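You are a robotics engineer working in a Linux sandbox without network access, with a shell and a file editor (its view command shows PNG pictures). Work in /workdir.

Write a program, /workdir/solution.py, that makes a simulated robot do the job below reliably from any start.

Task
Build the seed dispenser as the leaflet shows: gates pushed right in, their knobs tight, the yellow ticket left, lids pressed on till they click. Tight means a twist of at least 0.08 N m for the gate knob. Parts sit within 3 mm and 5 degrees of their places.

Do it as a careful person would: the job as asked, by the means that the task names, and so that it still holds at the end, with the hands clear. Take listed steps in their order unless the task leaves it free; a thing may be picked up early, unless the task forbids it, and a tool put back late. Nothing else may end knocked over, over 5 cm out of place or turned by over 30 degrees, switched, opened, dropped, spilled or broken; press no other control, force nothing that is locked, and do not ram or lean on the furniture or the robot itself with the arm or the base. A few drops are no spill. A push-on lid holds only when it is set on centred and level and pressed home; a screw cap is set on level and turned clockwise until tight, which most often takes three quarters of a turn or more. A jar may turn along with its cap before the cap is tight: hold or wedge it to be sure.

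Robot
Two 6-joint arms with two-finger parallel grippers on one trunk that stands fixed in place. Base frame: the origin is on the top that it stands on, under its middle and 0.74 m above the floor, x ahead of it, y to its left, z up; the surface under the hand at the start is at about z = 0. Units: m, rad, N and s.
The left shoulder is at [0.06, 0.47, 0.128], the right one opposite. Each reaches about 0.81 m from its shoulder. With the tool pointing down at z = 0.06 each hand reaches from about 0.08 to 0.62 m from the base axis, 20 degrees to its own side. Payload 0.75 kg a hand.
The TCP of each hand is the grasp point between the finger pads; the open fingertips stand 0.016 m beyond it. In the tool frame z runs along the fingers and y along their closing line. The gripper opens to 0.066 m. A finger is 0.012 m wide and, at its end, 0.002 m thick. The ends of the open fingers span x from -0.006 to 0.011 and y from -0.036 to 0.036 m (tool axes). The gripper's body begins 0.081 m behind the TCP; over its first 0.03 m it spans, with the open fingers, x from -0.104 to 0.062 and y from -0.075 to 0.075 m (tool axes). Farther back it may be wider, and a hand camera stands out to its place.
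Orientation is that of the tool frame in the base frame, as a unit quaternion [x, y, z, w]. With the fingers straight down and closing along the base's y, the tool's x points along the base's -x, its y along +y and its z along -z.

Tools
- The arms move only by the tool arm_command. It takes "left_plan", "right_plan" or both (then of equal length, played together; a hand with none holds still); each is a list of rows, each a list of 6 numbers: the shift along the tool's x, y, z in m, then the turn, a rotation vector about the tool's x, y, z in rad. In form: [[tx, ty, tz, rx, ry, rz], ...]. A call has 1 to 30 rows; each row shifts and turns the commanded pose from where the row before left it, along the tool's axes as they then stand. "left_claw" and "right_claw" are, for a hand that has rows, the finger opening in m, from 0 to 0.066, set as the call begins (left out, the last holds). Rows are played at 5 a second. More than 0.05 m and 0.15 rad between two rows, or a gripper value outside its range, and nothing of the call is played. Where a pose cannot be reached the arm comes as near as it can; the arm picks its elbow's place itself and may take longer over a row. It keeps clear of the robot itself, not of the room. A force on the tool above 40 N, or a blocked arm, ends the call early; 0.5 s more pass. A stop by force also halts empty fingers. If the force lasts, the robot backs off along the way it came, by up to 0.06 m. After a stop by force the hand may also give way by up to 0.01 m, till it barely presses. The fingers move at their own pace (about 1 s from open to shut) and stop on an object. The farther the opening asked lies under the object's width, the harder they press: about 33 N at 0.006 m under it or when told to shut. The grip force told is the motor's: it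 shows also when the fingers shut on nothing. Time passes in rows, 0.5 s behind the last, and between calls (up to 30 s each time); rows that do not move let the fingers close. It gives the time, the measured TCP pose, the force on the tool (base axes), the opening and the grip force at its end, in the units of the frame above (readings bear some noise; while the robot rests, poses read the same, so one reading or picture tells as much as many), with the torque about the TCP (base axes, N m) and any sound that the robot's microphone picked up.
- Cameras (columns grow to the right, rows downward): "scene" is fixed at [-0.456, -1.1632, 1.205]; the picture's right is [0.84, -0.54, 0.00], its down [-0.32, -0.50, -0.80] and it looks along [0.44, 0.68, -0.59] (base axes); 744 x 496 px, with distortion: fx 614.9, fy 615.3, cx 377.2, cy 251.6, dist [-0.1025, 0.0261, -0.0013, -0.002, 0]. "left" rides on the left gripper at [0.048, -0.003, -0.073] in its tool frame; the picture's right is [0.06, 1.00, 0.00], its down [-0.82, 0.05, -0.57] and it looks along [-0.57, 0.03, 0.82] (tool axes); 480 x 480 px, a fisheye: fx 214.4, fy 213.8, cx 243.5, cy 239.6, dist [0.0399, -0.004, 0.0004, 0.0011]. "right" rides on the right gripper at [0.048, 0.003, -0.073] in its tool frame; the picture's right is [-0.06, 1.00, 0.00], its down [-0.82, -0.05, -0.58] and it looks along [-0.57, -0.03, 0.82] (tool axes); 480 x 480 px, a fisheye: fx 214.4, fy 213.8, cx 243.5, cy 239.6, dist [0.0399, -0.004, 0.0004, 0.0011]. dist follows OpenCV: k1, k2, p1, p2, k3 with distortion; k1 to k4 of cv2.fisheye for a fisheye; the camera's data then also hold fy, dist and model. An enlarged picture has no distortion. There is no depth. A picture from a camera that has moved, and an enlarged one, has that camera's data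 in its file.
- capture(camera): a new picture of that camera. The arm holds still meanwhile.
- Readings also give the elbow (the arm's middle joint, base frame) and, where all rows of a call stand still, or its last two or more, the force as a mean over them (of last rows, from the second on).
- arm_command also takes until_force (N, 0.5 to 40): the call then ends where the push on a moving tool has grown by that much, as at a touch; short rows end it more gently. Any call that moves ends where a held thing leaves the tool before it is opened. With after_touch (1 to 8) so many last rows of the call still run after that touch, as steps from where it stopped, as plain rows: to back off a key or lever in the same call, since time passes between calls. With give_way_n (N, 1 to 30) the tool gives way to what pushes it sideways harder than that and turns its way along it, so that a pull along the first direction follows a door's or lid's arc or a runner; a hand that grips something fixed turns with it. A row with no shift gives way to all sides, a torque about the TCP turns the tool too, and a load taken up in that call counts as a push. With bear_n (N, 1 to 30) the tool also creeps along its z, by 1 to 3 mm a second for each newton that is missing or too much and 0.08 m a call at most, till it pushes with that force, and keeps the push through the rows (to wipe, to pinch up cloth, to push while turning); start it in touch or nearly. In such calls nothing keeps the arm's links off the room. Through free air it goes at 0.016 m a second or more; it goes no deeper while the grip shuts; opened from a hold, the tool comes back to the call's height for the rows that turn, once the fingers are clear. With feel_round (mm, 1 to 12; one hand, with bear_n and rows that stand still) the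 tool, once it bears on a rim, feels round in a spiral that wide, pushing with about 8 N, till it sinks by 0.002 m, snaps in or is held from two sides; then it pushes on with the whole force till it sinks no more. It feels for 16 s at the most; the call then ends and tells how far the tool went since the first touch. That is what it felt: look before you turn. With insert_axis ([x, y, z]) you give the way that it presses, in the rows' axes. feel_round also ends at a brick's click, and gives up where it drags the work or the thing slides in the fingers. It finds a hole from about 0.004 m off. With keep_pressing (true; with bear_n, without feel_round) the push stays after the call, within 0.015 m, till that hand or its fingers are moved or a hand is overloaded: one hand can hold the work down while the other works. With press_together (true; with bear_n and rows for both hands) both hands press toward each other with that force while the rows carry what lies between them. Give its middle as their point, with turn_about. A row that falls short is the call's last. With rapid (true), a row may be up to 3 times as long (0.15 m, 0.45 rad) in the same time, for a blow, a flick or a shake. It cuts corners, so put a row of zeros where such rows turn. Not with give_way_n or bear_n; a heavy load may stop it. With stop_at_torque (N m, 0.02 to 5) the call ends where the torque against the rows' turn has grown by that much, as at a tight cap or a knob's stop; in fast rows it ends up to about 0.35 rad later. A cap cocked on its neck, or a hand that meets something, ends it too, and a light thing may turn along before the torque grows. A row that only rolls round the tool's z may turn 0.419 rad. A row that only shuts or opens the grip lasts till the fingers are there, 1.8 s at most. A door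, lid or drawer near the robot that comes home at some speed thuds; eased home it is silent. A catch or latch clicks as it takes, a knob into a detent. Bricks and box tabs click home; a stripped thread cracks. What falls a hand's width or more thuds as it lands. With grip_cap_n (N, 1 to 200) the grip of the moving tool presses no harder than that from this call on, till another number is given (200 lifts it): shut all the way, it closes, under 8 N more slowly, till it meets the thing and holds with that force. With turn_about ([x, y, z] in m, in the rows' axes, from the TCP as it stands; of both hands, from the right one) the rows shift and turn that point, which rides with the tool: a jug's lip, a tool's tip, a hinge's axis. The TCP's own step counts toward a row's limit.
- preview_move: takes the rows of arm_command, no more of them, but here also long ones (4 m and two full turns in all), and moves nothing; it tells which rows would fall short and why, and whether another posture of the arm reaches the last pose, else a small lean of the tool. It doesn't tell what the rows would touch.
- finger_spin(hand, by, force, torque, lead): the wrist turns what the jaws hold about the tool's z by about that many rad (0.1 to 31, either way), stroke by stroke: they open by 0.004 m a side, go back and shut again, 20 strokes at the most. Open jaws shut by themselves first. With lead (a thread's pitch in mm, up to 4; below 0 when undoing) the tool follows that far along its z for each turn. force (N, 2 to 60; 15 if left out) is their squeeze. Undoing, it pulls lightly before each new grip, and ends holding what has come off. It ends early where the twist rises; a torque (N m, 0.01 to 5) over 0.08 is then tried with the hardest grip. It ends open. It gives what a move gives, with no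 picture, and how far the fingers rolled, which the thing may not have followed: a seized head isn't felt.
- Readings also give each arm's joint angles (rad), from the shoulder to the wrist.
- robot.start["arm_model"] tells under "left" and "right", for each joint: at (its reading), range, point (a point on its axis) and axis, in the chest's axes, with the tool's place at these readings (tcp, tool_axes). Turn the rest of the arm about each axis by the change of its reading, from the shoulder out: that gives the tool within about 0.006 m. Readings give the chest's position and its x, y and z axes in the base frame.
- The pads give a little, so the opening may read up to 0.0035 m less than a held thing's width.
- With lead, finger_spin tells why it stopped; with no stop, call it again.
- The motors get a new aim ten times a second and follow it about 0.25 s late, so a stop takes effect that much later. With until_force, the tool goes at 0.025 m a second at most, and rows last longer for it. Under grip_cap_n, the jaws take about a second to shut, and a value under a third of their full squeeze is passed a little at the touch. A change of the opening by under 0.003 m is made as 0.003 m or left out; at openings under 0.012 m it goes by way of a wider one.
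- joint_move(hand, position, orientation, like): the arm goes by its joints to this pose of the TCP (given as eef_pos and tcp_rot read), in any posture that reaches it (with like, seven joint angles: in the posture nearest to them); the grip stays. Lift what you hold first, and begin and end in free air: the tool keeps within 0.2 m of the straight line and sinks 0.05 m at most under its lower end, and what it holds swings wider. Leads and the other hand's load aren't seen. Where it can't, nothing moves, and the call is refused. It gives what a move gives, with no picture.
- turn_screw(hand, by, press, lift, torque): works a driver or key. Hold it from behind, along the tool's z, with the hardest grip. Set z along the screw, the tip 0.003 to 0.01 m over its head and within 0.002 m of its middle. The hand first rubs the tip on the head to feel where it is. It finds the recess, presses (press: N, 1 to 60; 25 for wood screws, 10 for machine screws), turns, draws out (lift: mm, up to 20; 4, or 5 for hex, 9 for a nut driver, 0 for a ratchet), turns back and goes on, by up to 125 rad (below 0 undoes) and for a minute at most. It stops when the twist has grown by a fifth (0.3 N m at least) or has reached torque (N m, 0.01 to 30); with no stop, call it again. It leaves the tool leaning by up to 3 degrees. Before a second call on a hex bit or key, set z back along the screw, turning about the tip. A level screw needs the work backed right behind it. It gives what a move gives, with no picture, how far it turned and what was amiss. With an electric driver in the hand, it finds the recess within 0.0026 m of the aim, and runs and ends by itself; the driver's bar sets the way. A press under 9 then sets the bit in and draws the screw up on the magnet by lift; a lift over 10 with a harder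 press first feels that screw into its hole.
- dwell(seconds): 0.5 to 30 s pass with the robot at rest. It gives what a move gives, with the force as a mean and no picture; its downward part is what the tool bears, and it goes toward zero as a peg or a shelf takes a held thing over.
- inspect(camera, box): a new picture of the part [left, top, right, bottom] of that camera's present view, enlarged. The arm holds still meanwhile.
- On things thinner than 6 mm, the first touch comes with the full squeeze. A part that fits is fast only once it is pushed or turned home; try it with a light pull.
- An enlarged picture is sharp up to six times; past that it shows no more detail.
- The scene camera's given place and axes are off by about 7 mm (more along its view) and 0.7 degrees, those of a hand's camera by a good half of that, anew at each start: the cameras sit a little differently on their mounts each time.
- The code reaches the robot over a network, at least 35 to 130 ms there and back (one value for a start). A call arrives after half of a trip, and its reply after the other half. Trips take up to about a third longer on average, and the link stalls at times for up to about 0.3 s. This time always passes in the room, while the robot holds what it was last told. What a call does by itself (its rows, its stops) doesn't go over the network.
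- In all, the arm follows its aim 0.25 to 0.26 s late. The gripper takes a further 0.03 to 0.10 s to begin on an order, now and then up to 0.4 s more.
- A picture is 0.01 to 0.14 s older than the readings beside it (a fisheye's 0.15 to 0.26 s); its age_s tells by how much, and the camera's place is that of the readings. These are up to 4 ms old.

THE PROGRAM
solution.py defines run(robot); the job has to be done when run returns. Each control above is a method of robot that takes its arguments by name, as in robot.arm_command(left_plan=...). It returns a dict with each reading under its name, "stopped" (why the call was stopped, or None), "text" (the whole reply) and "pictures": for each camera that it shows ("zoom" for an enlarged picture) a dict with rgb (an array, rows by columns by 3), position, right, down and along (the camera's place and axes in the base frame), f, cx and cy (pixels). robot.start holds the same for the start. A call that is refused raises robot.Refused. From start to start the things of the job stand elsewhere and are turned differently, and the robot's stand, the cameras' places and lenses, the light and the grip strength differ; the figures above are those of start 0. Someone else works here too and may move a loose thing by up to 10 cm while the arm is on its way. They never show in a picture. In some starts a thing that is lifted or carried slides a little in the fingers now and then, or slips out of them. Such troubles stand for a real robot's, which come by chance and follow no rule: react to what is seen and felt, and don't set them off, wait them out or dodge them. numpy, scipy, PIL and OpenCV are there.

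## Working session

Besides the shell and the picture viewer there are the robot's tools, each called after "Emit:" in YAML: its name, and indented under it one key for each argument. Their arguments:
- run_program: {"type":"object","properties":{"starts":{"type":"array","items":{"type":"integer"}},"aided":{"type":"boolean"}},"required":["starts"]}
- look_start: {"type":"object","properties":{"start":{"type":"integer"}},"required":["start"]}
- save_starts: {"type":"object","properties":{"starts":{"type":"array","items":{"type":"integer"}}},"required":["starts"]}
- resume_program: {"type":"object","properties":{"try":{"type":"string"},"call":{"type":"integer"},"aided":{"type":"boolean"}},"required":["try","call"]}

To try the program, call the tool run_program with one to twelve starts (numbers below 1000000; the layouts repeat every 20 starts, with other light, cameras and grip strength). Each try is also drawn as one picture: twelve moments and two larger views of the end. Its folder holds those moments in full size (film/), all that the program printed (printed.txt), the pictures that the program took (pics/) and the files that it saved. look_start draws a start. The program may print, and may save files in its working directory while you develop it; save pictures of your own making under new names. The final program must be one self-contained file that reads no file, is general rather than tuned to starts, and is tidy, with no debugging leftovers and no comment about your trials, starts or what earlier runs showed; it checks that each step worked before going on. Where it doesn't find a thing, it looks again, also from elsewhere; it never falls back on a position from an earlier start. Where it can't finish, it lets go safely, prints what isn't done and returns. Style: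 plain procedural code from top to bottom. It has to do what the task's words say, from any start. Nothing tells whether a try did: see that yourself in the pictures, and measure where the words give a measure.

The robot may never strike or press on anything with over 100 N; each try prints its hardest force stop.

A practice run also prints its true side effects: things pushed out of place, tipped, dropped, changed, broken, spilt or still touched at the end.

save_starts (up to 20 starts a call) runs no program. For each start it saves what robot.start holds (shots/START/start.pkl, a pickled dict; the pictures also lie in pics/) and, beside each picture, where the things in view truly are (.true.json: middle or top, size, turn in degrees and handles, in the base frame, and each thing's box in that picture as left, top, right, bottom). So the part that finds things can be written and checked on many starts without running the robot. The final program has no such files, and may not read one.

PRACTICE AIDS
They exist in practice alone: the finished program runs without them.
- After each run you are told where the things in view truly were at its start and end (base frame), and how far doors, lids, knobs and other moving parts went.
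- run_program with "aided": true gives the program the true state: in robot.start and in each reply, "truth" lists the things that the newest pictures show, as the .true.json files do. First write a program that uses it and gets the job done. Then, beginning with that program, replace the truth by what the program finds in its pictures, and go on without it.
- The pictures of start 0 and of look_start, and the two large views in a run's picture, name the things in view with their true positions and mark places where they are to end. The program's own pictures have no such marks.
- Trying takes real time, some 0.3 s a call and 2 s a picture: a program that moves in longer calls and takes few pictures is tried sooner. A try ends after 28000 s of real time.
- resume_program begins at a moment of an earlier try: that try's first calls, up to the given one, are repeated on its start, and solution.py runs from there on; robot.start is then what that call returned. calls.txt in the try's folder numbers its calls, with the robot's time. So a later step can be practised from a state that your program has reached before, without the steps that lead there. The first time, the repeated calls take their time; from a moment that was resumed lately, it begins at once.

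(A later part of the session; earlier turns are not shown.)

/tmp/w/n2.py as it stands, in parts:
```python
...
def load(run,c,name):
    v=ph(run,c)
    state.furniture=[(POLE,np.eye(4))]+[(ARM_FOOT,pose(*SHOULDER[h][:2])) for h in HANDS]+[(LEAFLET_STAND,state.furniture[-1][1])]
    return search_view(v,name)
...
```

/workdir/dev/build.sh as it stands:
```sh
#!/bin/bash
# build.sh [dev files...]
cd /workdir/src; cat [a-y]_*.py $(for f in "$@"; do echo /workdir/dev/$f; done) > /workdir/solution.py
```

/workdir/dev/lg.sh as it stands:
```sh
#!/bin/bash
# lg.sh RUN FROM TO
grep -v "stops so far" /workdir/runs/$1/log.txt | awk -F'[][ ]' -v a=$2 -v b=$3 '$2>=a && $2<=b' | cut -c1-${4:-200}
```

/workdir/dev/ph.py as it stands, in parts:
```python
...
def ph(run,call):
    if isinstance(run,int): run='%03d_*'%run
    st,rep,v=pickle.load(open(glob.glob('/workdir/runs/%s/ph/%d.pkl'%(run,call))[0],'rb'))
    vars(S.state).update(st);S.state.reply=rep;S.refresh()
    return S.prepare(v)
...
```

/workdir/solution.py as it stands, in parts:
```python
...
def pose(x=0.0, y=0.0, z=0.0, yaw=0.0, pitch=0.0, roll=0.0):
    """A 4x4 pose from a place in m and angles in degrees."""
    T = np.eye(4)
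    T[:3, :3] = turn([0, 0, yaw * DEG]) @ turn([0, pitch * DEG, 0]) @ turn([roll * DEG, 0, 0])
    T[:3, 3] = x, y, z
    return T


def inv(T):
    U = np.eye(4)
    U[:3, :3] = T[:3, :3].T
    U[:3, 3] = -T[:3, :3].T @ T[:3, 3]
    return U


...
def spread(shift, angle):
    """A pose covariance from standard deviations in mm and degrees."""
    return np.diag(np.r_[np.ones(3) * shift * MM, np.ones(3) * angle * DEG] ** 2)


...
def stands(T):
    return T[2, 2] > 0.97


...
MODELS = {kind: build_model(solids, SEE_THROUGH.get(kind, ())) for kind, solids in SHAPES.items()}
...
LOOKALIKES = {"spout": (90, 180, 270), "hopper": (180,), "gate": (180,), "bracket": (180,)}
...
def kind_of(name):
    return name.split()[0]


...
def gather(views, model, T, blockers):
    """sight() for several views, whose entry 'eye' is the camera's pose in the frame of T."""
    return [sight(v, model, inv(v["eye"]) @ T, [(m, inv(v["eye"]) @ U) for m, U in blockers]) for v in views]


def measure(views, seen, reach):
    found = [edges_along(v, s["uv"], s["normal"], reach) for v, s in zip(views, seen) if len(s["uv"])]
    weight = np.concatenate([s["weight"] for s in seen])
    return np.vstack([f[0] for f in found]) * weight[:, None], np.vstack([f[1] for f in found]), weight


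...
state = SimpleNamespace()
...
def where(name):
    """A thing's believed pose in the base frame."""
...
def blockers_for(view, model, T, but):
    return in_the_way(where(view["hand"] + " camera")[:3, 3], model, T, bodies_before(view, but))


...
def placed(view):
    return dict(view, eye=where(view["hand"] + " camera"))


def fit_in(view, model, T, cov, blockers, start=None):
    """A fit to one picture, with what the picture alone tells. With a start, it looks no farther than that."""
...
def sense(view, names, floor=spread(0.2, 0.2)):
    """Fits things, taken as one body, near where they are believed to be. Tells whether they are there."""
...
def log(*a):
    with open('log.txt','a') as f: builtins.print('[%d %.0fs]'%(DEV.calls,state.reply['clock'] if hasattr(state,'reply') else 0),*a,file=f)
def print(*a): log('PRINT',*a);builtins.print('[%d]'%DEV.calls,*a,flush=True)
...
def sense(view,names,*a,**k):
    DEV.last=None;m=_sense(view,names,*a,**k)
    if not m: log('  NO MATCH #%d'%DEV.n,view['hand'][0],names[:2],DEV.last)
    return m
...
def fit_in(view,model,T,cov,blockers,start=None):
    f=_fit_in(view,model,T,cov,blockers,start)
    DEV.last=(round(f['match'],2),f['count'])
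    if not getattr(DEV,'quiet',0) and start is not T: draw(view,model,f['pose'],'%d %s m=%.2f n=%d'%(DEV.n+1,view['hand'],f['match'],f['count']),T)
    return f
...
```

```bash
cd /workdir; dev/ov.sh 037_start9 3 1 286 287 288 289 296 321; cat dev/ph.py; cat src/d_edge.py
```

```text
import sys,pickle,glob
sys.path.insert(0,'/workdir');sys.path.insert(0,'/workdir/dev')
import numpy as np
import solution as S
def ph(run,call):
    if isinstance(run,int): run='%03d_*'%run
    st,rep,v=pickle.load(open(glob.glob('/workdir/runs/%s/ph/%d.pkl'%(run,call))[0],'rb'))
    vars(S.state).update(st);S.state.reply=rep;S.refresh()
    return S.prepare(v)
def ob(run,call,name):
    v=ph(run,call);return [v,S.inv(S.where(v['hand']+' camera'))@S.where(name)]
# ---------------------------------------------------------------- fitting models to pictures

def project(view, points):
    return points[..., :2] / points[..., 2:] * view["f"] + [view["cx"], view["cy"]]


def prepare(picture):
    """Adds the picture's tones, stretched in the shadows, and the grain of their slopes."""
    view = dict(picture)
    view["tone"] = cv2.GaussianBlur(np.log(picture["rgb"].astype(np.float32) + 40), (0, 0), 0.7)
    slope = np.linalg.norm(view["tone"][:, 2:] - view["tone"][:, :-2], axis=2) / 2
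    view["grain"] = max(0.003, float(np.median(slope)))
    return view


def sight(view, model, T, blockers=(), margin=3):
    """The model's visible crease points at the pose T (camera frame), with their picture normals and
    how far they move along these for a small motion of the model."""
    X = carry(T, model["points"])
    X[:, 2] = X[:, 2].clip(0.005)
    uv = project(view, X)
    size = view["rgb"].shape[1::-1]
    index = np.flatnonzero((X[:, 2] > 0.01) & (uv > margin).all(1) & (uv < np.subtract(size, margin + 1)).all(1))
    index = index[~hidden(model["points"][index], inv(T)[:3, 3], model["opaque"])]
    for other, U in blockers:
        back = inv(U)
        index = index[~hidden(carry(back, X[index]), back[:3, 3], other["opaque"])]
    X, uv = X[index], uv[index]
    way = model["tangents"][index] @ T[:3, :3].T
    flat = way[:, :2] - X[:, :2] / X[:, 2:] * way[:, 2:]
    length = np.linalg.norm(flat, axis=1) + 1e-9
    normal = np.c_[-flat[:, 1], flat[:, 0]] / length[:, None]
    pull = np.c_[normal, -(normal * X[:, :2]).sum(1) / X[:, 2]] * (view["f"] / X[:, 2:]) @ T[:3, :3]
    veiled = hidden(model["points"][index], inv(T)[:3, 3], model["milky"])
    return {"index": index, "uv": uv, "normal": normal, "weight": length.clip(0, 1), "plain": 1 - 0.65 * veiled,
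            "J": np.c_[pull, np.cross(model["points"][index], pull)]}


def edges_along(view, uv, normal, reach):
    """For each point, the strength (0 to 1) and exact offset of the picture's edges along its normal."""
    steps = np.arange(-reach - 2, reach + 3, dtype=np.float32)
    side = np.c_[normal[:, 1], -normal[:, 0]]
    slopes = []
    for aside in (-3, -1.5, 0, 1.5, 3):
        at = (uv + aside * side)[:, None, :] + steps[None, :, None] * normal[:, None, :]
        line = cv2.remap(view["tone"], at.astype(np.float32), None, cv2.INTER_LINEAR, borderMode=cv2.BORDER_REPLICATE)
        slopes.append((line[:, 2:] - line[:, :-2]) / 2)
    slope = np.linalg.norm(sum(slopes), axis=2) / 5
    uneven = np.linalg.norm(slopes[0] + slopes[1] - slopes[3] - slopes[4], axis=2) / 4
    before, here, after = slope[:, :-2], slope[:, 1:-1], slope[:, 2:]
    clean = (here - uneven[:, 1:-1] - 0.5 * view["grain"]).clip(0)
    strength = np.where((here > before) & (here >= after), clean ** 2 / (clean ** 2 + (3 * view["grain"]) ** 2), 0)
    strength *= 0.6 + 0.4 * here / (here + 0.1)
    if "unexplained" in view:
        at = uv[:, None, :] + steps[None, 2:-2, None] * normal[:, None, :]
        strength *= cv2.remap(view["unexplained"], at.astype(np.float32), None, cv2.INTER_LINEAR)
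    offset = steps[2:-2] + (0.5 * (after - before) / np.maximum(2 * here - before - after, 1e-6)).clip(-0.5, 0.5)
    return strength, offset


def gather(views, model, T, blockers):
    """sight() for several views, whose entry 'eye' is the camera's pose in the frame of T."""
    return [sight(v, model, inv(v["eye"]) @ T, [(m, inv(v["eye"]) @ U) for m, U in blockers]) for v in views]


def measure(views, seen, reach):
    found = [edges_along(v, s["uv"], s["normal"], reach) for v, s in zip(views, seen) if len(s["uv"])]
    weight = np.concatenate([s["weight"] for s in seen])
    return np.vstack([f[0] for f in found]) * weight[:, None], np.vstack([f[1] for f in found]), weight


def attraction(strength, offset, width):
    """For each place along a point's normal: how well the best edge nearby suits, and where it is."""
    span = int(2.5 * width) + 1
    size = strength.shape[1]
    padded = np.pad(strength, ((0, 0), (span, span)))
    where = np.pad(offset, ((0, 0), (span, span)))
    best, power, target = np.zeros_like(strength), np.zeros_like(strength), np.zeros_like(offset)
    for k in range(2 * span + 1):
        value = padded[:, k:k + size] * np.float32(np.exp(-0.5 * ((k - span) / width) ** 2))
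        better = value > best
        best = np.where(better, value, best)
        power = np.where(better, padded[:, k:k + size], power)
        target = np.where(better, where[:, k:k + size], target)
    return power, target


def settle(A, strength, offset, z, widths, keep, centre=0):
    """Moves many guesses z (whitened pose changes) to their nearest fits; the best come first."""
    rows = np.arange(len(A))
    reach = strength.shape[1] // 2
    outer = (A[:, :, None] * A[:, None, :]).reshape(len(A), -1)
    share = min(1.0, 60 / len(A))
    for width, count in zip(widths, keep):
        power, target = attraction(strength, offset, width)
        for step in range(5):
            s = z @ A.T
            cell = np.rint(s + reach).astype(int).clip(0, 2 * reach)
            aim = target[rows, cell]
            w = power[rows, cell] * np.exp(-0.5 * ((aim - s) / width) ** 2) * share
            score = w.sum(1) - 0.25 * ((z + centre) ** 2).sum(1)
            if step in (0, 4):
                order = np.argsort(-score)[:count]
                z, w, aim, score = z[order], w[order], aim[order], score[order]
            if step < 4:
                w = w / width ** 2
                H = (w @ outer).reshape(len(z), A.shape[1], -1) + np.eye(A.shape[1])
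                z = np.linalg.solve(H, ((w * aim) @ A - centre)[:, :, None])[:, :, 0]
    return z, score, H[0]


def polish(views, model, T, prior, root, blockers):
    """The nearest fit to T, its covariance, and how much of the model it finds in the pictures."""
    for widths in ((2.0, 1.2), (1.0, 0.7)):
        seen = gather(views, model, T, blockers)
        J = np.vstack([s["J"] for s in seen])
        if len(J) < 12:
            return {"pose": T, "cov": root @ root.T, "match": 0.0, "score": 0.0, "count": len(J)}
        strength, offset, weight = measure(views, seen, 6)
        centre = np.linalg.solve(root, untwist(inv(prior) @ T))
        z, score, H = settle(J @ root, strength, offset, np.zeros((1, 6)), widths, (1, 1), centre)
        T = T @ twist(root @ z[0])
    near = (strength * np.exp(-0.5 * (offset - (J @ root @ z[0])[:, None]) ** 2)).max(1)
    plain = np.concatenate([s["plain"] for s in seen])
    match = near @ plain / (weight @ plain)
    return {"pose": T, "cov": root @ np.linalg.inv(H) @ root.T, "match": match, "count": len(J),
            "score": 60 * match - 0.25 * ((centre + z[0]) ** 2).sum()}


def fit(views, model, prior, cov, blockers=()):
    """The model's pose that suits the pictures best, near a prior pose with the covariance cov (model axes)."""
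    root = np.linalg.cholesky(cov + 1e-12 * np.eye(6))
    seen = gather(views, model, prior, blockers)
    total = sum(len(s["uv"]) for s in seen)
    if total < 12:
        return {"pose": prior, "cov": cov, "match": 0.0, "score": 0.0, "count": total}
    dice = np.random.default_rng(0)
    for s in seen:
        chosen = dice.random(len(s["uv"])) < 400 / total
        s.update({key: value[chosen] for key, value in s.items()})
    A = np.vstack([s["J"] for s in seen]) @ root
    blur = np.percentile(np.linalg.norm(A, axis=1), 80)
    strength, offset, _ = measure(views, seen, int(np.clip(3 * blur, 6, 90)))
    width = float(np.clip(blur / 5, 1.5, 5))
    z = dice.normal(size=(5000 if blur > 4 else 300, 6)) * 1.2
    z[0] = 0
    z = settle(A.astype(np.float32), strength, offset, z.astype(np.float32), (width, 0.6 * width + 0.4, 1.2), (300, 100, 60))[0]
    starts = []
    for guess in z:
        if len(starts) < 3 and all(np.sqrt(np.mean((A @ (guess - other)) ** 2)) > 1.5 for other in starts):
            starts.append(guess)
    fits = [polish(views, model, prior @ twist(root @ guess), prior, root, blockers) for guess in starts]
    return max(fits, key=lambda f: f["score"])


def edge_maps(view, cell):
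    """For eight directions, how near each place of the picture lies to an edge that runs that way.
    The maps are coarser than the picture by the factor cell."""
    shrink = max(1.0, cell / 2.5)
    tone = view["tone"]
    if shrink > 1:
        tone = cv2.resize(tone, None, fx=1 / shrink, fy=1 / shrink, interpolation=cv2.INTER_AREA)
    gx, gy = cv2.Sobel(tone, cv2.CV_32F, 1, 0, scale=0.125), cv2.Sobel(tone, cv2.CV_32F, 0, 1, scale=0.125)
    xx, yy, xy = [cv2.GaussianBlur(p.sum(2), (0, 0), 0.8) for p in (gx * gx, gy * gy, gx * gy)]
    power = np.hypot(xx - yy, 2 * xy)
    angle = 0.5 * np.arctan2(2 * xy, xx - yy)
    strength = power / (power + max(0.025, 4 * view["grain"]) ** 2)
    if "unexplained" in view:
        strength *= cv2.resize(view["unexplained"], strength.shape[::-1], interpolation=cv2.INTER_AREA)
    radius = cell / shrink
    disc = cv2.getStructuringElement(cv2.MORPH_ELLIPSE, (2 * int(0.5 * radius + 0.5) + 1,) * 2)
    maps = []
    for k in range(8):
        near = cv2.dilate(strength * np.cos(angle - k * np.pi / 8) ** 16, disc)
        near = cv2.GaussianBlur(near, (0, 0), 0.6 * radius) - 0.6 * cv2.GaussianBlur(near, (0, 0), 4 * radius)
        maps.append(np.pad(near[1:-1, 1:-1], 1))
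    return np.array(maps), shrink


def sweep(view, model, arounds, reach, turn, step):
    """Yields likely poses of a model, the best first, that is shifted by up to reach (along x and y) and
    turned by up to turn degrees from one of the poses arounds, staying on its level."""
    back = inv(view["eye"])
    depth = max(0.05, carry(back, carry(arounds[0], middle_of(model)) * [1, 1, 0.5])[2])
    maps, shrink = edge_maps(view, step * view["f"] / depth)
    rows, columns = maps.shape[1:]
    grid = np.stack(np.meshgrid(*[np.arange(-r, r + step / 2, step) for r in np.ones(2) * reach]), -1)
    shifts = (grid.reshape(-1, 2) @ back[:3, :2].T).astype(np.float32)
    sparse = dict(model, **{key: model[key][::1 + len(model["points"]) // 500] for key in ("points", "tangents")})
    wide = dict(view, f=1.0, cx=50.0, cy=50.0, rgb=np.empty((100, 100, 0)))
    turned, found = [], []
    for around in arounds:
        middle = carry(around, middle_of(model))
        radius = np.percentile(np.linalg.norm((carry(around, model["points"]) - middle)[:, :2], axis=1), 80)
        count = int(np.ceil(turn * DEG * radius / (1.3 * step)))
        turned += [pose(*middle, yaw) @ pose(*-middle) @ around for yaw in np.linspace(-turn, turn, 2 * count + 1)]
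    for T in turned:
        seen = sight(wide, sparse, back @ T)
        usable = np.flatnonzero(seen["weight"] * seen["plain"] > 0.4)
        if len(usable) < 8:
            continue
        chosen = usable[np.linspace(0, len(usable) - 1, min(len(usable), 130)).astype(int)]
        layer = np.rint(np.arctan2(seen["normal"][chosen, 1], seen["normal"][chosen, 0]) * 8 / np.pi).astype(int) % 8
        X = carry(back @ T, sparse["points"][seen["index"][chosen]]).astype(np.float32)
        scale = np.float32(view["f"] / shrink) / (X[:, 2:] + shifts[:, 2]).clip(0.01)
        u = ((X[:, :1] + shifts[:, 0]) * scale + np.float32((view["cx"] + 0.5) / shrink)).clip(0, columns - 1)
        v = ((X[:, 1:2] + shifts[:, 1]) * scale + np.float32((view["cy"] + 0.5) / shrink)).clip(0, rows - 1)
        cells = (layer[:, None].astype(np.int32) * rows + v.astype(np.int32)) * columns + u.astype(np.int32)
        score = maps.ravel()[cells].mean(0).reshape(grid.shape[:2])
        for i, j in np.argwhere((score == cv2.dilate(score, np.ones((5, 5)))) & (score > 0.4 * score.max())):
            found.append((score[i, j], grid[i, j], T))
    best = []
    for score, shift, T in sorted(found, key=lambda f: -f[0])[:600]:
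        T = pose(*shift) @ T
        if all(apart(model, T, other) > 3 * step for other in best):
            best.append(T)
            yield T
```

View /tmp/a.png

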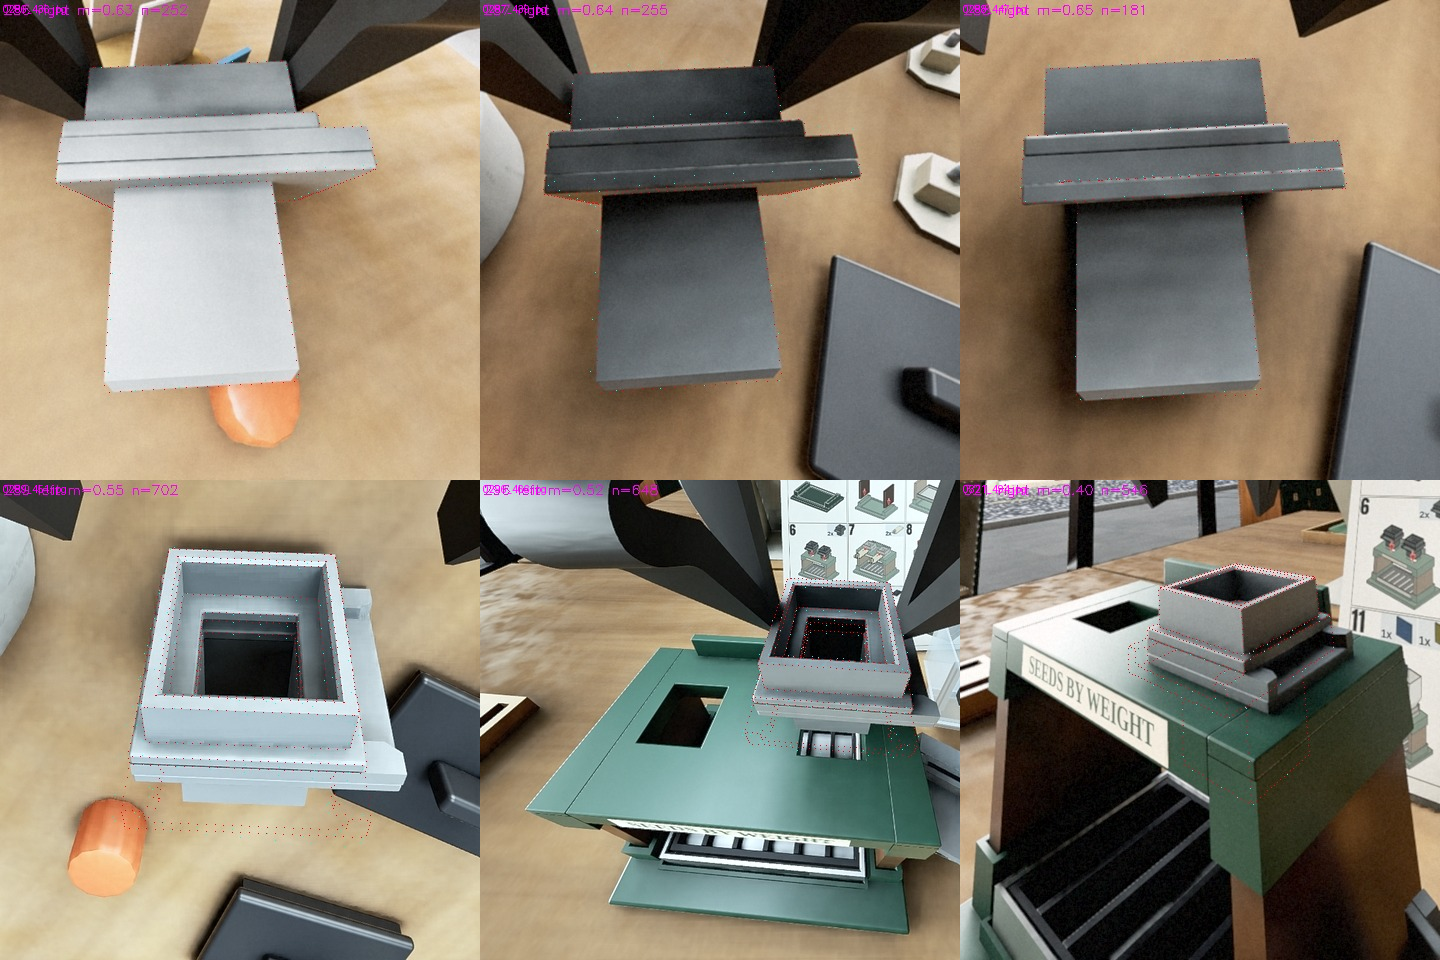

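```bash
mkdir -p /tmp/w; cd /workdir; dev/build.sh; cat > /tmp/w/f1.py <<'E'
import sys,re,glob,pickle
sys.path.insert(0,'/workdir/dev')
from ph import *
from solution import *
import solution as S
def detail(view,model,T,bl):
    f=fit_in(view,model,T,spread(1,1),bl,T)
    v=placed(view);seen=gather([v],model,f['pose'],bl)
    if len(seen[0]['uv'])<12: return None
    st,off,w=measure([v],seen,6)
    near=(st*np.exp(-.5*off**2)).max(1)
    s=seen[0]
    return dict(match=f['match'],uv=s['uv'].astype(np.float32),normal=s['normal'].astype(np.float32),w=w.astype(np.float32),near=near.astype(np.float32),plain=s['plain'].astype(np.float32),px=view['f']*.002/np.linalg.norm((inv(v['eye'])@T)[:3,3]))
out=[]
for run in sys.argv[2:]:
  for d in sorted(glob.glob('/workdir/runs/'+run)):
    r=d.split('/')[-1];done=set()
    for l in open(d+'/log.txt'):
        m=re.match(r'\[(\d+) \S+\s+accept #\d+ (\w) (spout \d|hopper \d|gate \d|bracket) m=',l)
        if not m: continue
        c,h,n=int(m[1]),m[2],m[3]
        if (c,n) in done: continue
        try: v=ph(r,c)
        except Exception: continue
        if v['hand'][0]!=h or n not in S.state.parent: continue
        par=S.state.parent[n]
        if par not in (None,'left','right') : continue
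        if par and kind_of(n) in('gate','bracket') : continue
        if c%2 and not r.startswith('037'): continue
        done.add((c,n))
        if not sense(v,[n]): continue
        model=MODELS[kind_of(n)];T=where(n)
        ds=[detail(v,model,T@pose(yaw=y),blockers_for(v,model,T@pose(yaw=y),[n])) for y in (0,*LOOKALIKES[kind_of(n)])]
        if all(x is not None for x in ds): out.append((r,c,n,par,stands(T),ds))
pickle.dump(out,open(sys.argv[1],'wb'));print(len(out))
E
(time python /tmp/w/f1.py /tmp/w/fa.pkl '037_start[0-4]' '036_start7[2-4]' &  python /tmp/w/f1.py /tmp/w/fb.pkl '037_start[5-9]' '036_start7[5-7]'; wait) 2>&1 | tail
```

```text
504

real	2m46.153s
user	2m37.332s
sys	0m3.947s
509
```

```bash
cd /workdir; cat > /tmp/w/f2.py <<'E'
import pickle,numpy as np
D=pickle.load(open('/tmp/w/fa.pkl','rb'))+pickle.load(open('/tmp/w/fb.pkl','rb'))
from scipy.spatial import cKDTree
def m1(d): return 100*d['match']
def m2(d,b=.25): return len(d['uv'])*(d['match']-b)
def m3(d,b=.25):
    P=d['uv'];t=cKDTree(P);r=max(3,d['px'])
    dens=np.array([sum(1 for j in js) for js in t.query_ball_point(P,r)])
    return ((d['near']-b*d['w'])*d['plain']/dens).sum()*2
def m4(d,b=.3): return np.sqrt(len(d['uv']))*(d['match']-b)*10
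for name,f in dict(m1=m1,m2=m2,m2b=lambda d:m2(d,.35),m3=m3,m3b=lambda d:m3(d,.35),m4=m4).items():
  for kind in('spout','hopper','gate','bracket'):
    R=[]
    for r,c,n,par,st,ds in D:
        if not n.startswith(kind): continue
        if r=='037_start9' and n=='spout 1' and c>447: continue
        e=[f(d) for d in ds];R.append((e[0]-max(e[1:]),r[4:]+':%d'%c))
    x=np.array([a for a,_ in R]);R.sort()
    print(name,kind,len(x),np.percentile(x,[1,5,25,50,75]).round(1),' '.join('%.0f@%s'%a for a in R[:7]))
E
python /tmp/w/f2.py
```

```text
m1 spout 350 [-4.7 -0.1  1.3  3.7  5.7] -7@start3:278 -7@start9:415 -6@start8:422 -6@start9:423 -4@start6:255 -3@start6:576 -1@start2:460
m1 hopper 368 [ 1.9  5.   9.7 14.6 21.5] -7@start7:368 -2@start8:1100 2@start9:381 2@start8:1024 2@start6:1160 2@start8:1029 3@start2:1065
m1 gate 196 [-4.7  3.4 13.6 19.3 27. ] -22@start1:429 -13@start6:367 -4@start1:400 -4@start6:338 1@start6:363 1@start6:340 2@start1:425
m1 bracket 92 [-11.6  -4.5   6.   10.8  15.6] -19@start76:42 -11@start5:42 -7@start72:42 -6@start3:61 -5@start4:61 -4@start74:54 -4@start5:61
m2 spout 350 [-28.    9.8  29.7  44.3  57.2] -63@start7:496 -32@start9:423 -29@start9:447 -28@start8:422 -28@start7:494 -6@start6:255 -3@start9:426
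m2 hopper 368 [ 13.3  59.8 119.7 185.6 268.3] -21@start7:368 -9@start8:908 0@start8:1024 6@start8:871 17@start8:1100 23@start8:1046 26@start6:1160
m2 gate 196 [ 2.4 13.5 32.5 50.2 68.2] -3@start1:894 -1@start6:367 3@start6:363 5@start1:429 6@start0:288 11@start7:288 12@start8:310
m2 bracket 92 [ 4.3 22.7 52.6 72.  92.8] -31@start76:42 8@start72:42 21@start6:370 21@start5:42 21@start6:314 24@start74:54 28@start3:57
m2b spout 350 [-9.7  7.3 22.9 36.3 49.4] -31@start9:423 -30@start7:496 -26@start8:422 -12@start6:255 -8@start9:447 -5@start3:278 -4@start6:576
m2b hopper 368 [ 16.9  56.7 118.4 189.5 288.5] -20@start7:368 -6@start8:908 2@start8:1024 12@start8:1100 19@start9:381 20@start8:1046 26@start6:1160
m2b gate 196 [ 0.6 11.7 34.  50.  67.2] -8@start6:367 0@start1:429 1@start1:894 2@start6:363 6@start0:288 8@start1:400 10@start1:425
m2b bracket 92 [-11.1  17.7  54.5  76.4  96.8] -51@start76:42 -7@start72:42 1@start5:42 6@start74:54 17@start8:42 18@start4:61 23@start76:54
m3 spout 350 [-0.6  4.8 18.9 37.4 73.4] -118@start9:423 -15@start8:422 -5@start9:426 -1@start6:255 -0@start3:278 -0@start8:314 0@start6:472
m3 hopper 368 [  0.8   3.2  22.8 102.1 206.9] -1@start7:368 -0@start8:1024 0@start8:1100 1@start8:908 1@start2:414 1@start9:381 1@start1:894
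m3 gate 196 [-0.   1.6  9.5 19.7 41.6] -5@start6:367 -1@start1:894 0@start7:288 0@start6:363 1@start0:288 1@start3:274 1@start8:310
m3 bracket 92 [-1.6  0.2  4.6 19.7 92.1] -2@start76:42 -2@start5:42 -0@start72:42 0@start3:57 0@start3:61 0@start5:61 0@start74:54
m3b spout 350 [-0.4  5.  15.8 32.2 62.1] -103@start9:423 -17@start8:422 -2@start6:255 -1@start3:278 -0@start8:314 -0@start6:340 0@start6:472
m3b hopper 368 [  0.7   2.9  21.3  88.4 193.3] -1@start7:368 0@start8:1024 0@start8:1100 1@start8:908 1@start9:381 1@start2:414 1@start0:511
m3b gate 196 [-0.2  1.5  9.  18.1 38.1] -6@start6:367 -1@start1:894 -0@start7:288 0@start6:363 0@start0:288 1@start3:274 1@start8:310
m3b bracket 92 [-2.000e+00  1.000e-01  4.500e+00  2.090e+01  1.046e+02] -3@start76:42 -2@start5:42 -2@start74:54 -1@start72:42 0@start5:61 0@start4:61 0@start3:61
m4 spout 350 [-4.4  3.4  7.5 12.7 18.2] -13@start9:423 -13@start8:422 -6@start6:255 -6@start3:278 -3@start6:576 -3@start9:415 -1@start2:437
m4 hopper 368 [ 6.9 18.7 33.8 52.2 77.8] -12@start7:368 -2@start8:908 1@start8:1024 6@start9:381 7@start6:1160 10@start8:1046 10@start8:1029
m4 gate 196 [ 0.8  6.4 22.  30.3 42.3] -8@start6:367 -8@start1:429 1@start6:363 2@start1:894 3@start1:400 4@start0:288 6@start1:425
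m4 bracket 92 [-12.2   2.5  19.8  29.2  37.7] -30@start76:42 -10@start5:42 -7@start72:42 -3@start74:54 2@start4:61 3@start3:61 3@start76:54
```

```bash
cd /workdir; grep -n "PRINT\|DROPPED\|TRUTH\|FOUND\|FACING\|STEP" runs/037_start1/log.txt | cut -c1-200 | sed -n 1,75p
```

```text
79:[65 80s] STEP panel -1
139:[111 130s] STEP panel 1
196:[154 180s] STEP pan 0
254:[198 238s] STEP grid 0
329:[249 297s] STEP bracket 0
384:[291 349s] STEP spout -1
395:[306 374s] DROPPED spout 2 from [272. -49.  76.   1.  -1.  11.] opening 0.0578
396:[309 378s] PRINT Trouble: forced drop of spout 2.
418:[322 406s] FOUND spout 2 [315. -51.   2.   2.  -5. -13.]
421:[323 406s] TRUTH spout 2 [307. -51.  34.] tilt 5 yaw -103 [{'centre': [0.307, -0.051, 0.033], 'yaw': -103.0, 'tilt': 5}]
422:[323 406s] STEP spout -1
490:[369 470s] STEP spout 1
502:[386 499s] DROPPED spout 1 from [341. -30. 137.  -2.   0.   6.] opening 0.0578
503:[386 499s] PRINT Trouble: the left arm can't reach where it has to.
526:[400 540s] FOUND spout 1 [306.  78.  67. 176.   4.  10.]
529:[401 540s] TRUTH spout 1 [299.  75.  36.] tilt 174 yaw -80 [{'centre': [0.298, 0.074, 0.036], 'yaw': 100.0, 'tilt': 174}]
530:[401 540s] STEP spout 1
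537:[413 572s] PRINT Trouble: the right arm was stopped: stopped in row 7 (right hand): the held thing left the tool; the commanded pose is now the measured one.
557:[429 612s] FOUND spout 1 [303.  78.  67. 176.   4.   3.]
560:[430 612s] TRUTH spout 1 [296.  75.  35.] tilt 173 yaw -86 [{'centre': [0.294, 0.074, 0.036], 'yaw': 93.0, 'tilt': 174}]
561:[430 612s] STEP spout 1
639:[497 720s] STEP gate -1
828:[601 820s] PRINT Trouble: the gate jams.
833:[606 827s] STEP gate -1
995:[706 934s] PRINT Trouble: the gate jams.
1000:[711 940s] STEP gate -1
1231:[848 1077s] PRINT Trouble: the left arm can't reach where it has to.
1236:[853 1082s] STEP gate -1
1261:[881 1121s] DROPPED gate 1 from [218.  96.  79.  -0.   2. -67.] opening 0.0248
1265:[884 1124s] PRINT Trouble: forced drop of gate 1.
1286:[898 1144s] FOUND gate 1 [206. 127.  -0.   0.   0. -81.]
1289:[899 1144s] TRUTH gate 1 [206. 127.  13.] tilt 0 yaw -171 [{'centre': [0.203, 0.126, 0.014], 'yaw': -171.0, 'tilt': 0}]
1290:[899 1144s] STEP gate -1
1480:[1002 1245s] PRINT Trouble: the gate jams.
1485:[1007 1252s] STEP gate -1
1688:[1125 1375s] PRINT Trouble: the gate jams.
1693:[1130 1382s] STEP gate -1
1695:[1130 1382s] PRINT Trouble: the left arm can't reach where it has to.
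1700:[1135 1388s] STEP gate -1
1702:[1135 1388s] PRINT Trouble: the left arm can't reach where it has to.
1707:[1140 1394s] STEP gate -1
1709:[1140 1394s] PRINT Trouble: the left arm can't reach where it has to.
1711:[1140 1394s] PRINT Trouble: the left arm can't reach where it has to.
1717:[1145 1400s] PRINT Trouble: the left arm can't reach where it has to.
1723:[1150 1405s] PRINT Trouble: the left arm can't reach where it has to.
1729:[1155 1410s] PRINT Trouble: the left arm can't reach where it has to.
1735:[1160 1416s] PRINT Trouble: the left arm can't reach where it has to.
1741:[1164 1420s] PRINT Trouble: the left arm can't reach where it has to.
1747:[1168 1424s] PRINT Trouble: the left arm can't reach where it has to.
1753:[1172 1427s] PRINT Trouble: the left arm can't reach where it has to.
1759:[1176 1431s] PRINT Trouble: the left arm can't reach where it has to.
1760:[1176 1431s] PRINT Not done: the right gate.
1761:[1176 1431s] PRINT Not done: the left gate.
1762:[1176 1431s] PRINT Not done: the right knob.
1763:[1176 1431s] PRINT Not done: the left knob.
1764:[1176 1431s] PRINT Not done: the right hopper.
1765:[1176 1431s] PRINT Not done: the left hopper.
1766:[1176 1431s] PRINT Not done: the left ticket.
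1767:[1176 1431s] PRINT Not done: the right lid.
1768:[1176 1431s] PRINT Not done: the left lid.
1769:[1176 1431s] PRINT 7 of 16 parts are mounted.
1770:[1176 1431s] PRINT END mounted 7 real 3076 cpu 243
```

```bash
cd /workdir; dev/lg.sh 037_start1 355 387 170 | grep -v "    mv" | tail -32; cat src/c_kin.py | sed -n 30,87p
```

```text
[364 465s]   accept #240 l foot m=0.58 n=388 d [ 0.2  0.   0.1  0.3 -0.2  0.1] sd [0.6 0.5 0.4 0.1 0.2 0.2]
[364 465s]   accept #241 l bracket m=0.64 n=281 d [-0.  -0.4  0.1 -0.  -0.2  0.1] sd [0.3 0.2 0.3 0.2 0.2 0.2]
[364 465s]   accept #242 r foot m=0.47 n=1072 d [ 0.2 -0.2  0.   0.1  0.   0. ] sd [0.3 0.3 0.2 0.1 0.1 0.1]
[364 465s]   accept #243 r bracket m=0.64 n=524 d [ 0.2 -0.3 -0.   0.1  0.   0. ] sd [0.2 0.2 0.2 0.1 0.1 0.1]
[364 465s]   accept #244 l spout 2 m=0.59 n=571 d [-0.   0.  -0.1  0.2 -0.  -0.1] sd [0.3 0.3 0.2 0.3 0.2 0.2]
[364 465s]   accept #245 r spout 2 m=0.52 n=388 d [ 0.2  0.2  0.3 -0.   0.  -0. ] sd [0.3 0.4 0.3 0.3 0.2 0.2]
[364 465s]   LOOK spout 2 True go 0.6 aside [-0.4 -2.1  0. ] turn [-1.   0.2  0.4]
[364 465s]   SITS spout 2 True (0.0015,) proud 1.2 go 0.6 aside [-0.4 -2.1  0. ] turn [-1.   0.2  0.4]
[369 470s]   accept #246 l foot m=0.60 n=859 d [-0.1 -0.2  0.1 -0.1  0.  -0. ] sd [0.6 0.5 0.3 0.1 0.2 0.1]
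[369 470s]   accept #247 l bracket m=0.65 n=460 d [-0.   0.1  0.2  0.1  0.1 -0.1] sd [0.3 0.2 0.3 0.1 0.2 0.1]
[369 470s]   accept #248 r foot m=0.47 n=1073 d [-0.  -0.1 -0.3  0.  -0.   0. ] sd [0.3 0.3 0.2 0.1 0.1 0.1]
[369 470s]   accept #249 r bracket m=0.65 n=521 d [ 0.1 -0.1 -0.3  0.  -0.   0. ] sd [0.2 0.2 0.2 0.1 0.1 0.1]
[369 470s]   accept #250 l spout 2 m=0.60 n=612 d [-0.3 -0.3 -0.1  0.3 -0.   0.2] sd [0.5 0.4 0.5 0.4 0.4 0.4]
[369 470s]   accept #251 r spout 2 m=0.57 n=538 d [ 0.3 -0.3  0.2 -0.1 -0.1  0.1] sd [0.3 0.4 0.4 0.3 0.3 0.4]
[369 470s]   LOOK spout 2 True go 0.1 aside [-0.  -0.3  0. ] turn [ 0.2 -0.1  0.2]
[369 470s]   SITS spout 2 True () proud 0.2 go 0.1 aside [-0.  -0.3  0. ] turn [ 0.2 -0.1  0.2]
[369 470s] CHECKPOINT done spout -1 call 369 real 900 cpu 64
[369 470s] STEP spout 1
[369 470s]   PLAN spout 1 3.1 left grip [ 0.  0. 61.] yaw 0 tilt 30 True cpu 64
[370 478s] GRASP left spout 1 grip [ 0.  0. 61.] yaw 0 tilt 30 [375. -43.   0.   0.  -0.   6.]
[372 484s]   accept #252 l spout 1 m=0.74 n=683 d [ 2.6  0.5  0.4  0.1 -0.1 -1.2] sd [1.6 1.4 1.  0.3 0.3 0.6]
[374 486s]   accept #253 l spout 1 m=0.72 n=627 d [ 0.3  0.3 -0.1 -0.  -0.  -0.2] sd [0.8 0.8 0.4 0.2 0.2 0.5]
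[382 494s]   opening 47.9 grip 32.5
[384 496s]   accept #254 l spout 1 m=0.61 n=602 d [-0.1 -0.2  0.2 -0.4  0.  -0. ] sd [2.6 1.1 1.6 1.  2.  1. ]
[384 496s]   in hand [-1.6  0.1 -2.2  0.3 -0.1 -0.2]
[384 496s] CHECKPOINT holding spout 1 call 384 real 934 cpu 65
[386 497s]    > arm_command heard: thud
[386 499s] DROPPED spout 1 from [341. -30. 137.  -2.   0.   6.] opening 0.0578
[386 499s] PRINT Trouble: the left arm can't reach where it has to.
[386 499s] RECOVER {'left': (['spout 1'], 0.0578), 'right': ([], 0.066)} set()
[386 499s] CHECKPOINT trouble call 386 real 939 cpu 66

def jacobian(hand, q):
    """How the tool moves (base axes) with each joint."""
    T, places, axes = arm_frames(hand, q)
    return np.vstack([np.cross(axes, T[:3, 3] - places).T, axes.T])


def postures(hand, T):
    """The joint angles that put the tool at each of the poses T with the wrist bent down; nan where there are none."""
    x, y, z = (T[:, :3, 3] - WRIST * T[:, :3, 2] - SHOULDER[hand]).T
    upper, lean = np.linalg.norm(UPPER_ARM), np.arctan2(UPPER_ARM[0], UPPER_ARM[2])
    cosine = (x * x + y * y + z * z - upper ** 2 - FOREARM ** 2) / (2 * upper * FOREARM)
    bend, waist = np.arccos(cosine.clip(-1, 1)), np.arctan2(y, x)
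    shoulder = np.arctan2(np.hypot(x, y), z) - np.arctan2(FOREARM * np.sin(bend), upper + FOREARM * cosine) - lean
    c, s, down, out = np.cos(waist), np.sin(waist), np.cos(shoulder + bend + lean), np.sin(shoulder + bend + lean)
    M = np.array([[c * down, s * down, -out], [-s, c, 0 * c], [c * out, s * out, down]]).transpose(2, 0, 1) @ T[:, :3, :3]
    q = MIRROR[hand] * np.array([waist, shoulder, bend + lean, np.arctan2(M[:, 1, 2], M[:, 0, 2]),
                                 np.arccos(M[:, 2, 2].clip(-1, 1)), np.arctan2(M[:, 2, 1], -M[:, 2, 0])]).T
    q[(np.abs(cosine) > 1) | (q < LOWEST).any(1) | (q > HIGHEST).any(1) | (q[:, 4] < 0.25)] = np.nan
    return q


def joints_for(hand, T):
    q = postures(hand, T[None])[0]
    return None if np.isnan(q[0]) else q


def read_joints(reply, hand):
    """The joint angles of a reply, refined by its finer reading of the tool's place."""
    q = np.array(reply[hand + "_joint angles"])[[0, 1, 3, 4, 5, 6]]
    J = jacobian(hand, q)[:3]
    miss = reply[hand + "_eef_pos"] - tool_at(hand, q)[:3, 3]
    return q + J.T @ np.linalg.solve(J @ J.T + 0.01 * np.eye(3), miss)


def camera_pose(picture):
    u, _, v = np.linalg.svd(np.c_[picture["right"], picture["down"], picture["along"]])
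    C = np.eye(4)
    C[:3, :3], C[:3, 3] = u @ v, picture["position"]
    return C


def pointing(x, y, z, yaw=0.0, tilt=0.0):
    """A tool pose with the fingers down, closing along y and the camera in front, turned by yaw and
    then tilted about the closing line so that the fingers point away from the camera's side."""
    return pose(x, y, z, yaw, 180 - tilt)


def weight_on_joints(hand, q):
    """Roughly the torque that the arm's own weight puts on each joint."""
    T, places, axes = arm_frames(hand, q)
    torque = np.zeros(6)
    for weight, at, joints in ((8, places[1:3].mean(0), 2), (7, places[2:4].mean(0), 3), (9, places[3] + 0.07 * T[:3, 2], 6)):
        arm = at - places[:joints]
        torque[:joints] += weight * (arm[:, 0] * axes[:joints, 1] - arm[:, 1] * axes[:joints, 0])
    return torque
```

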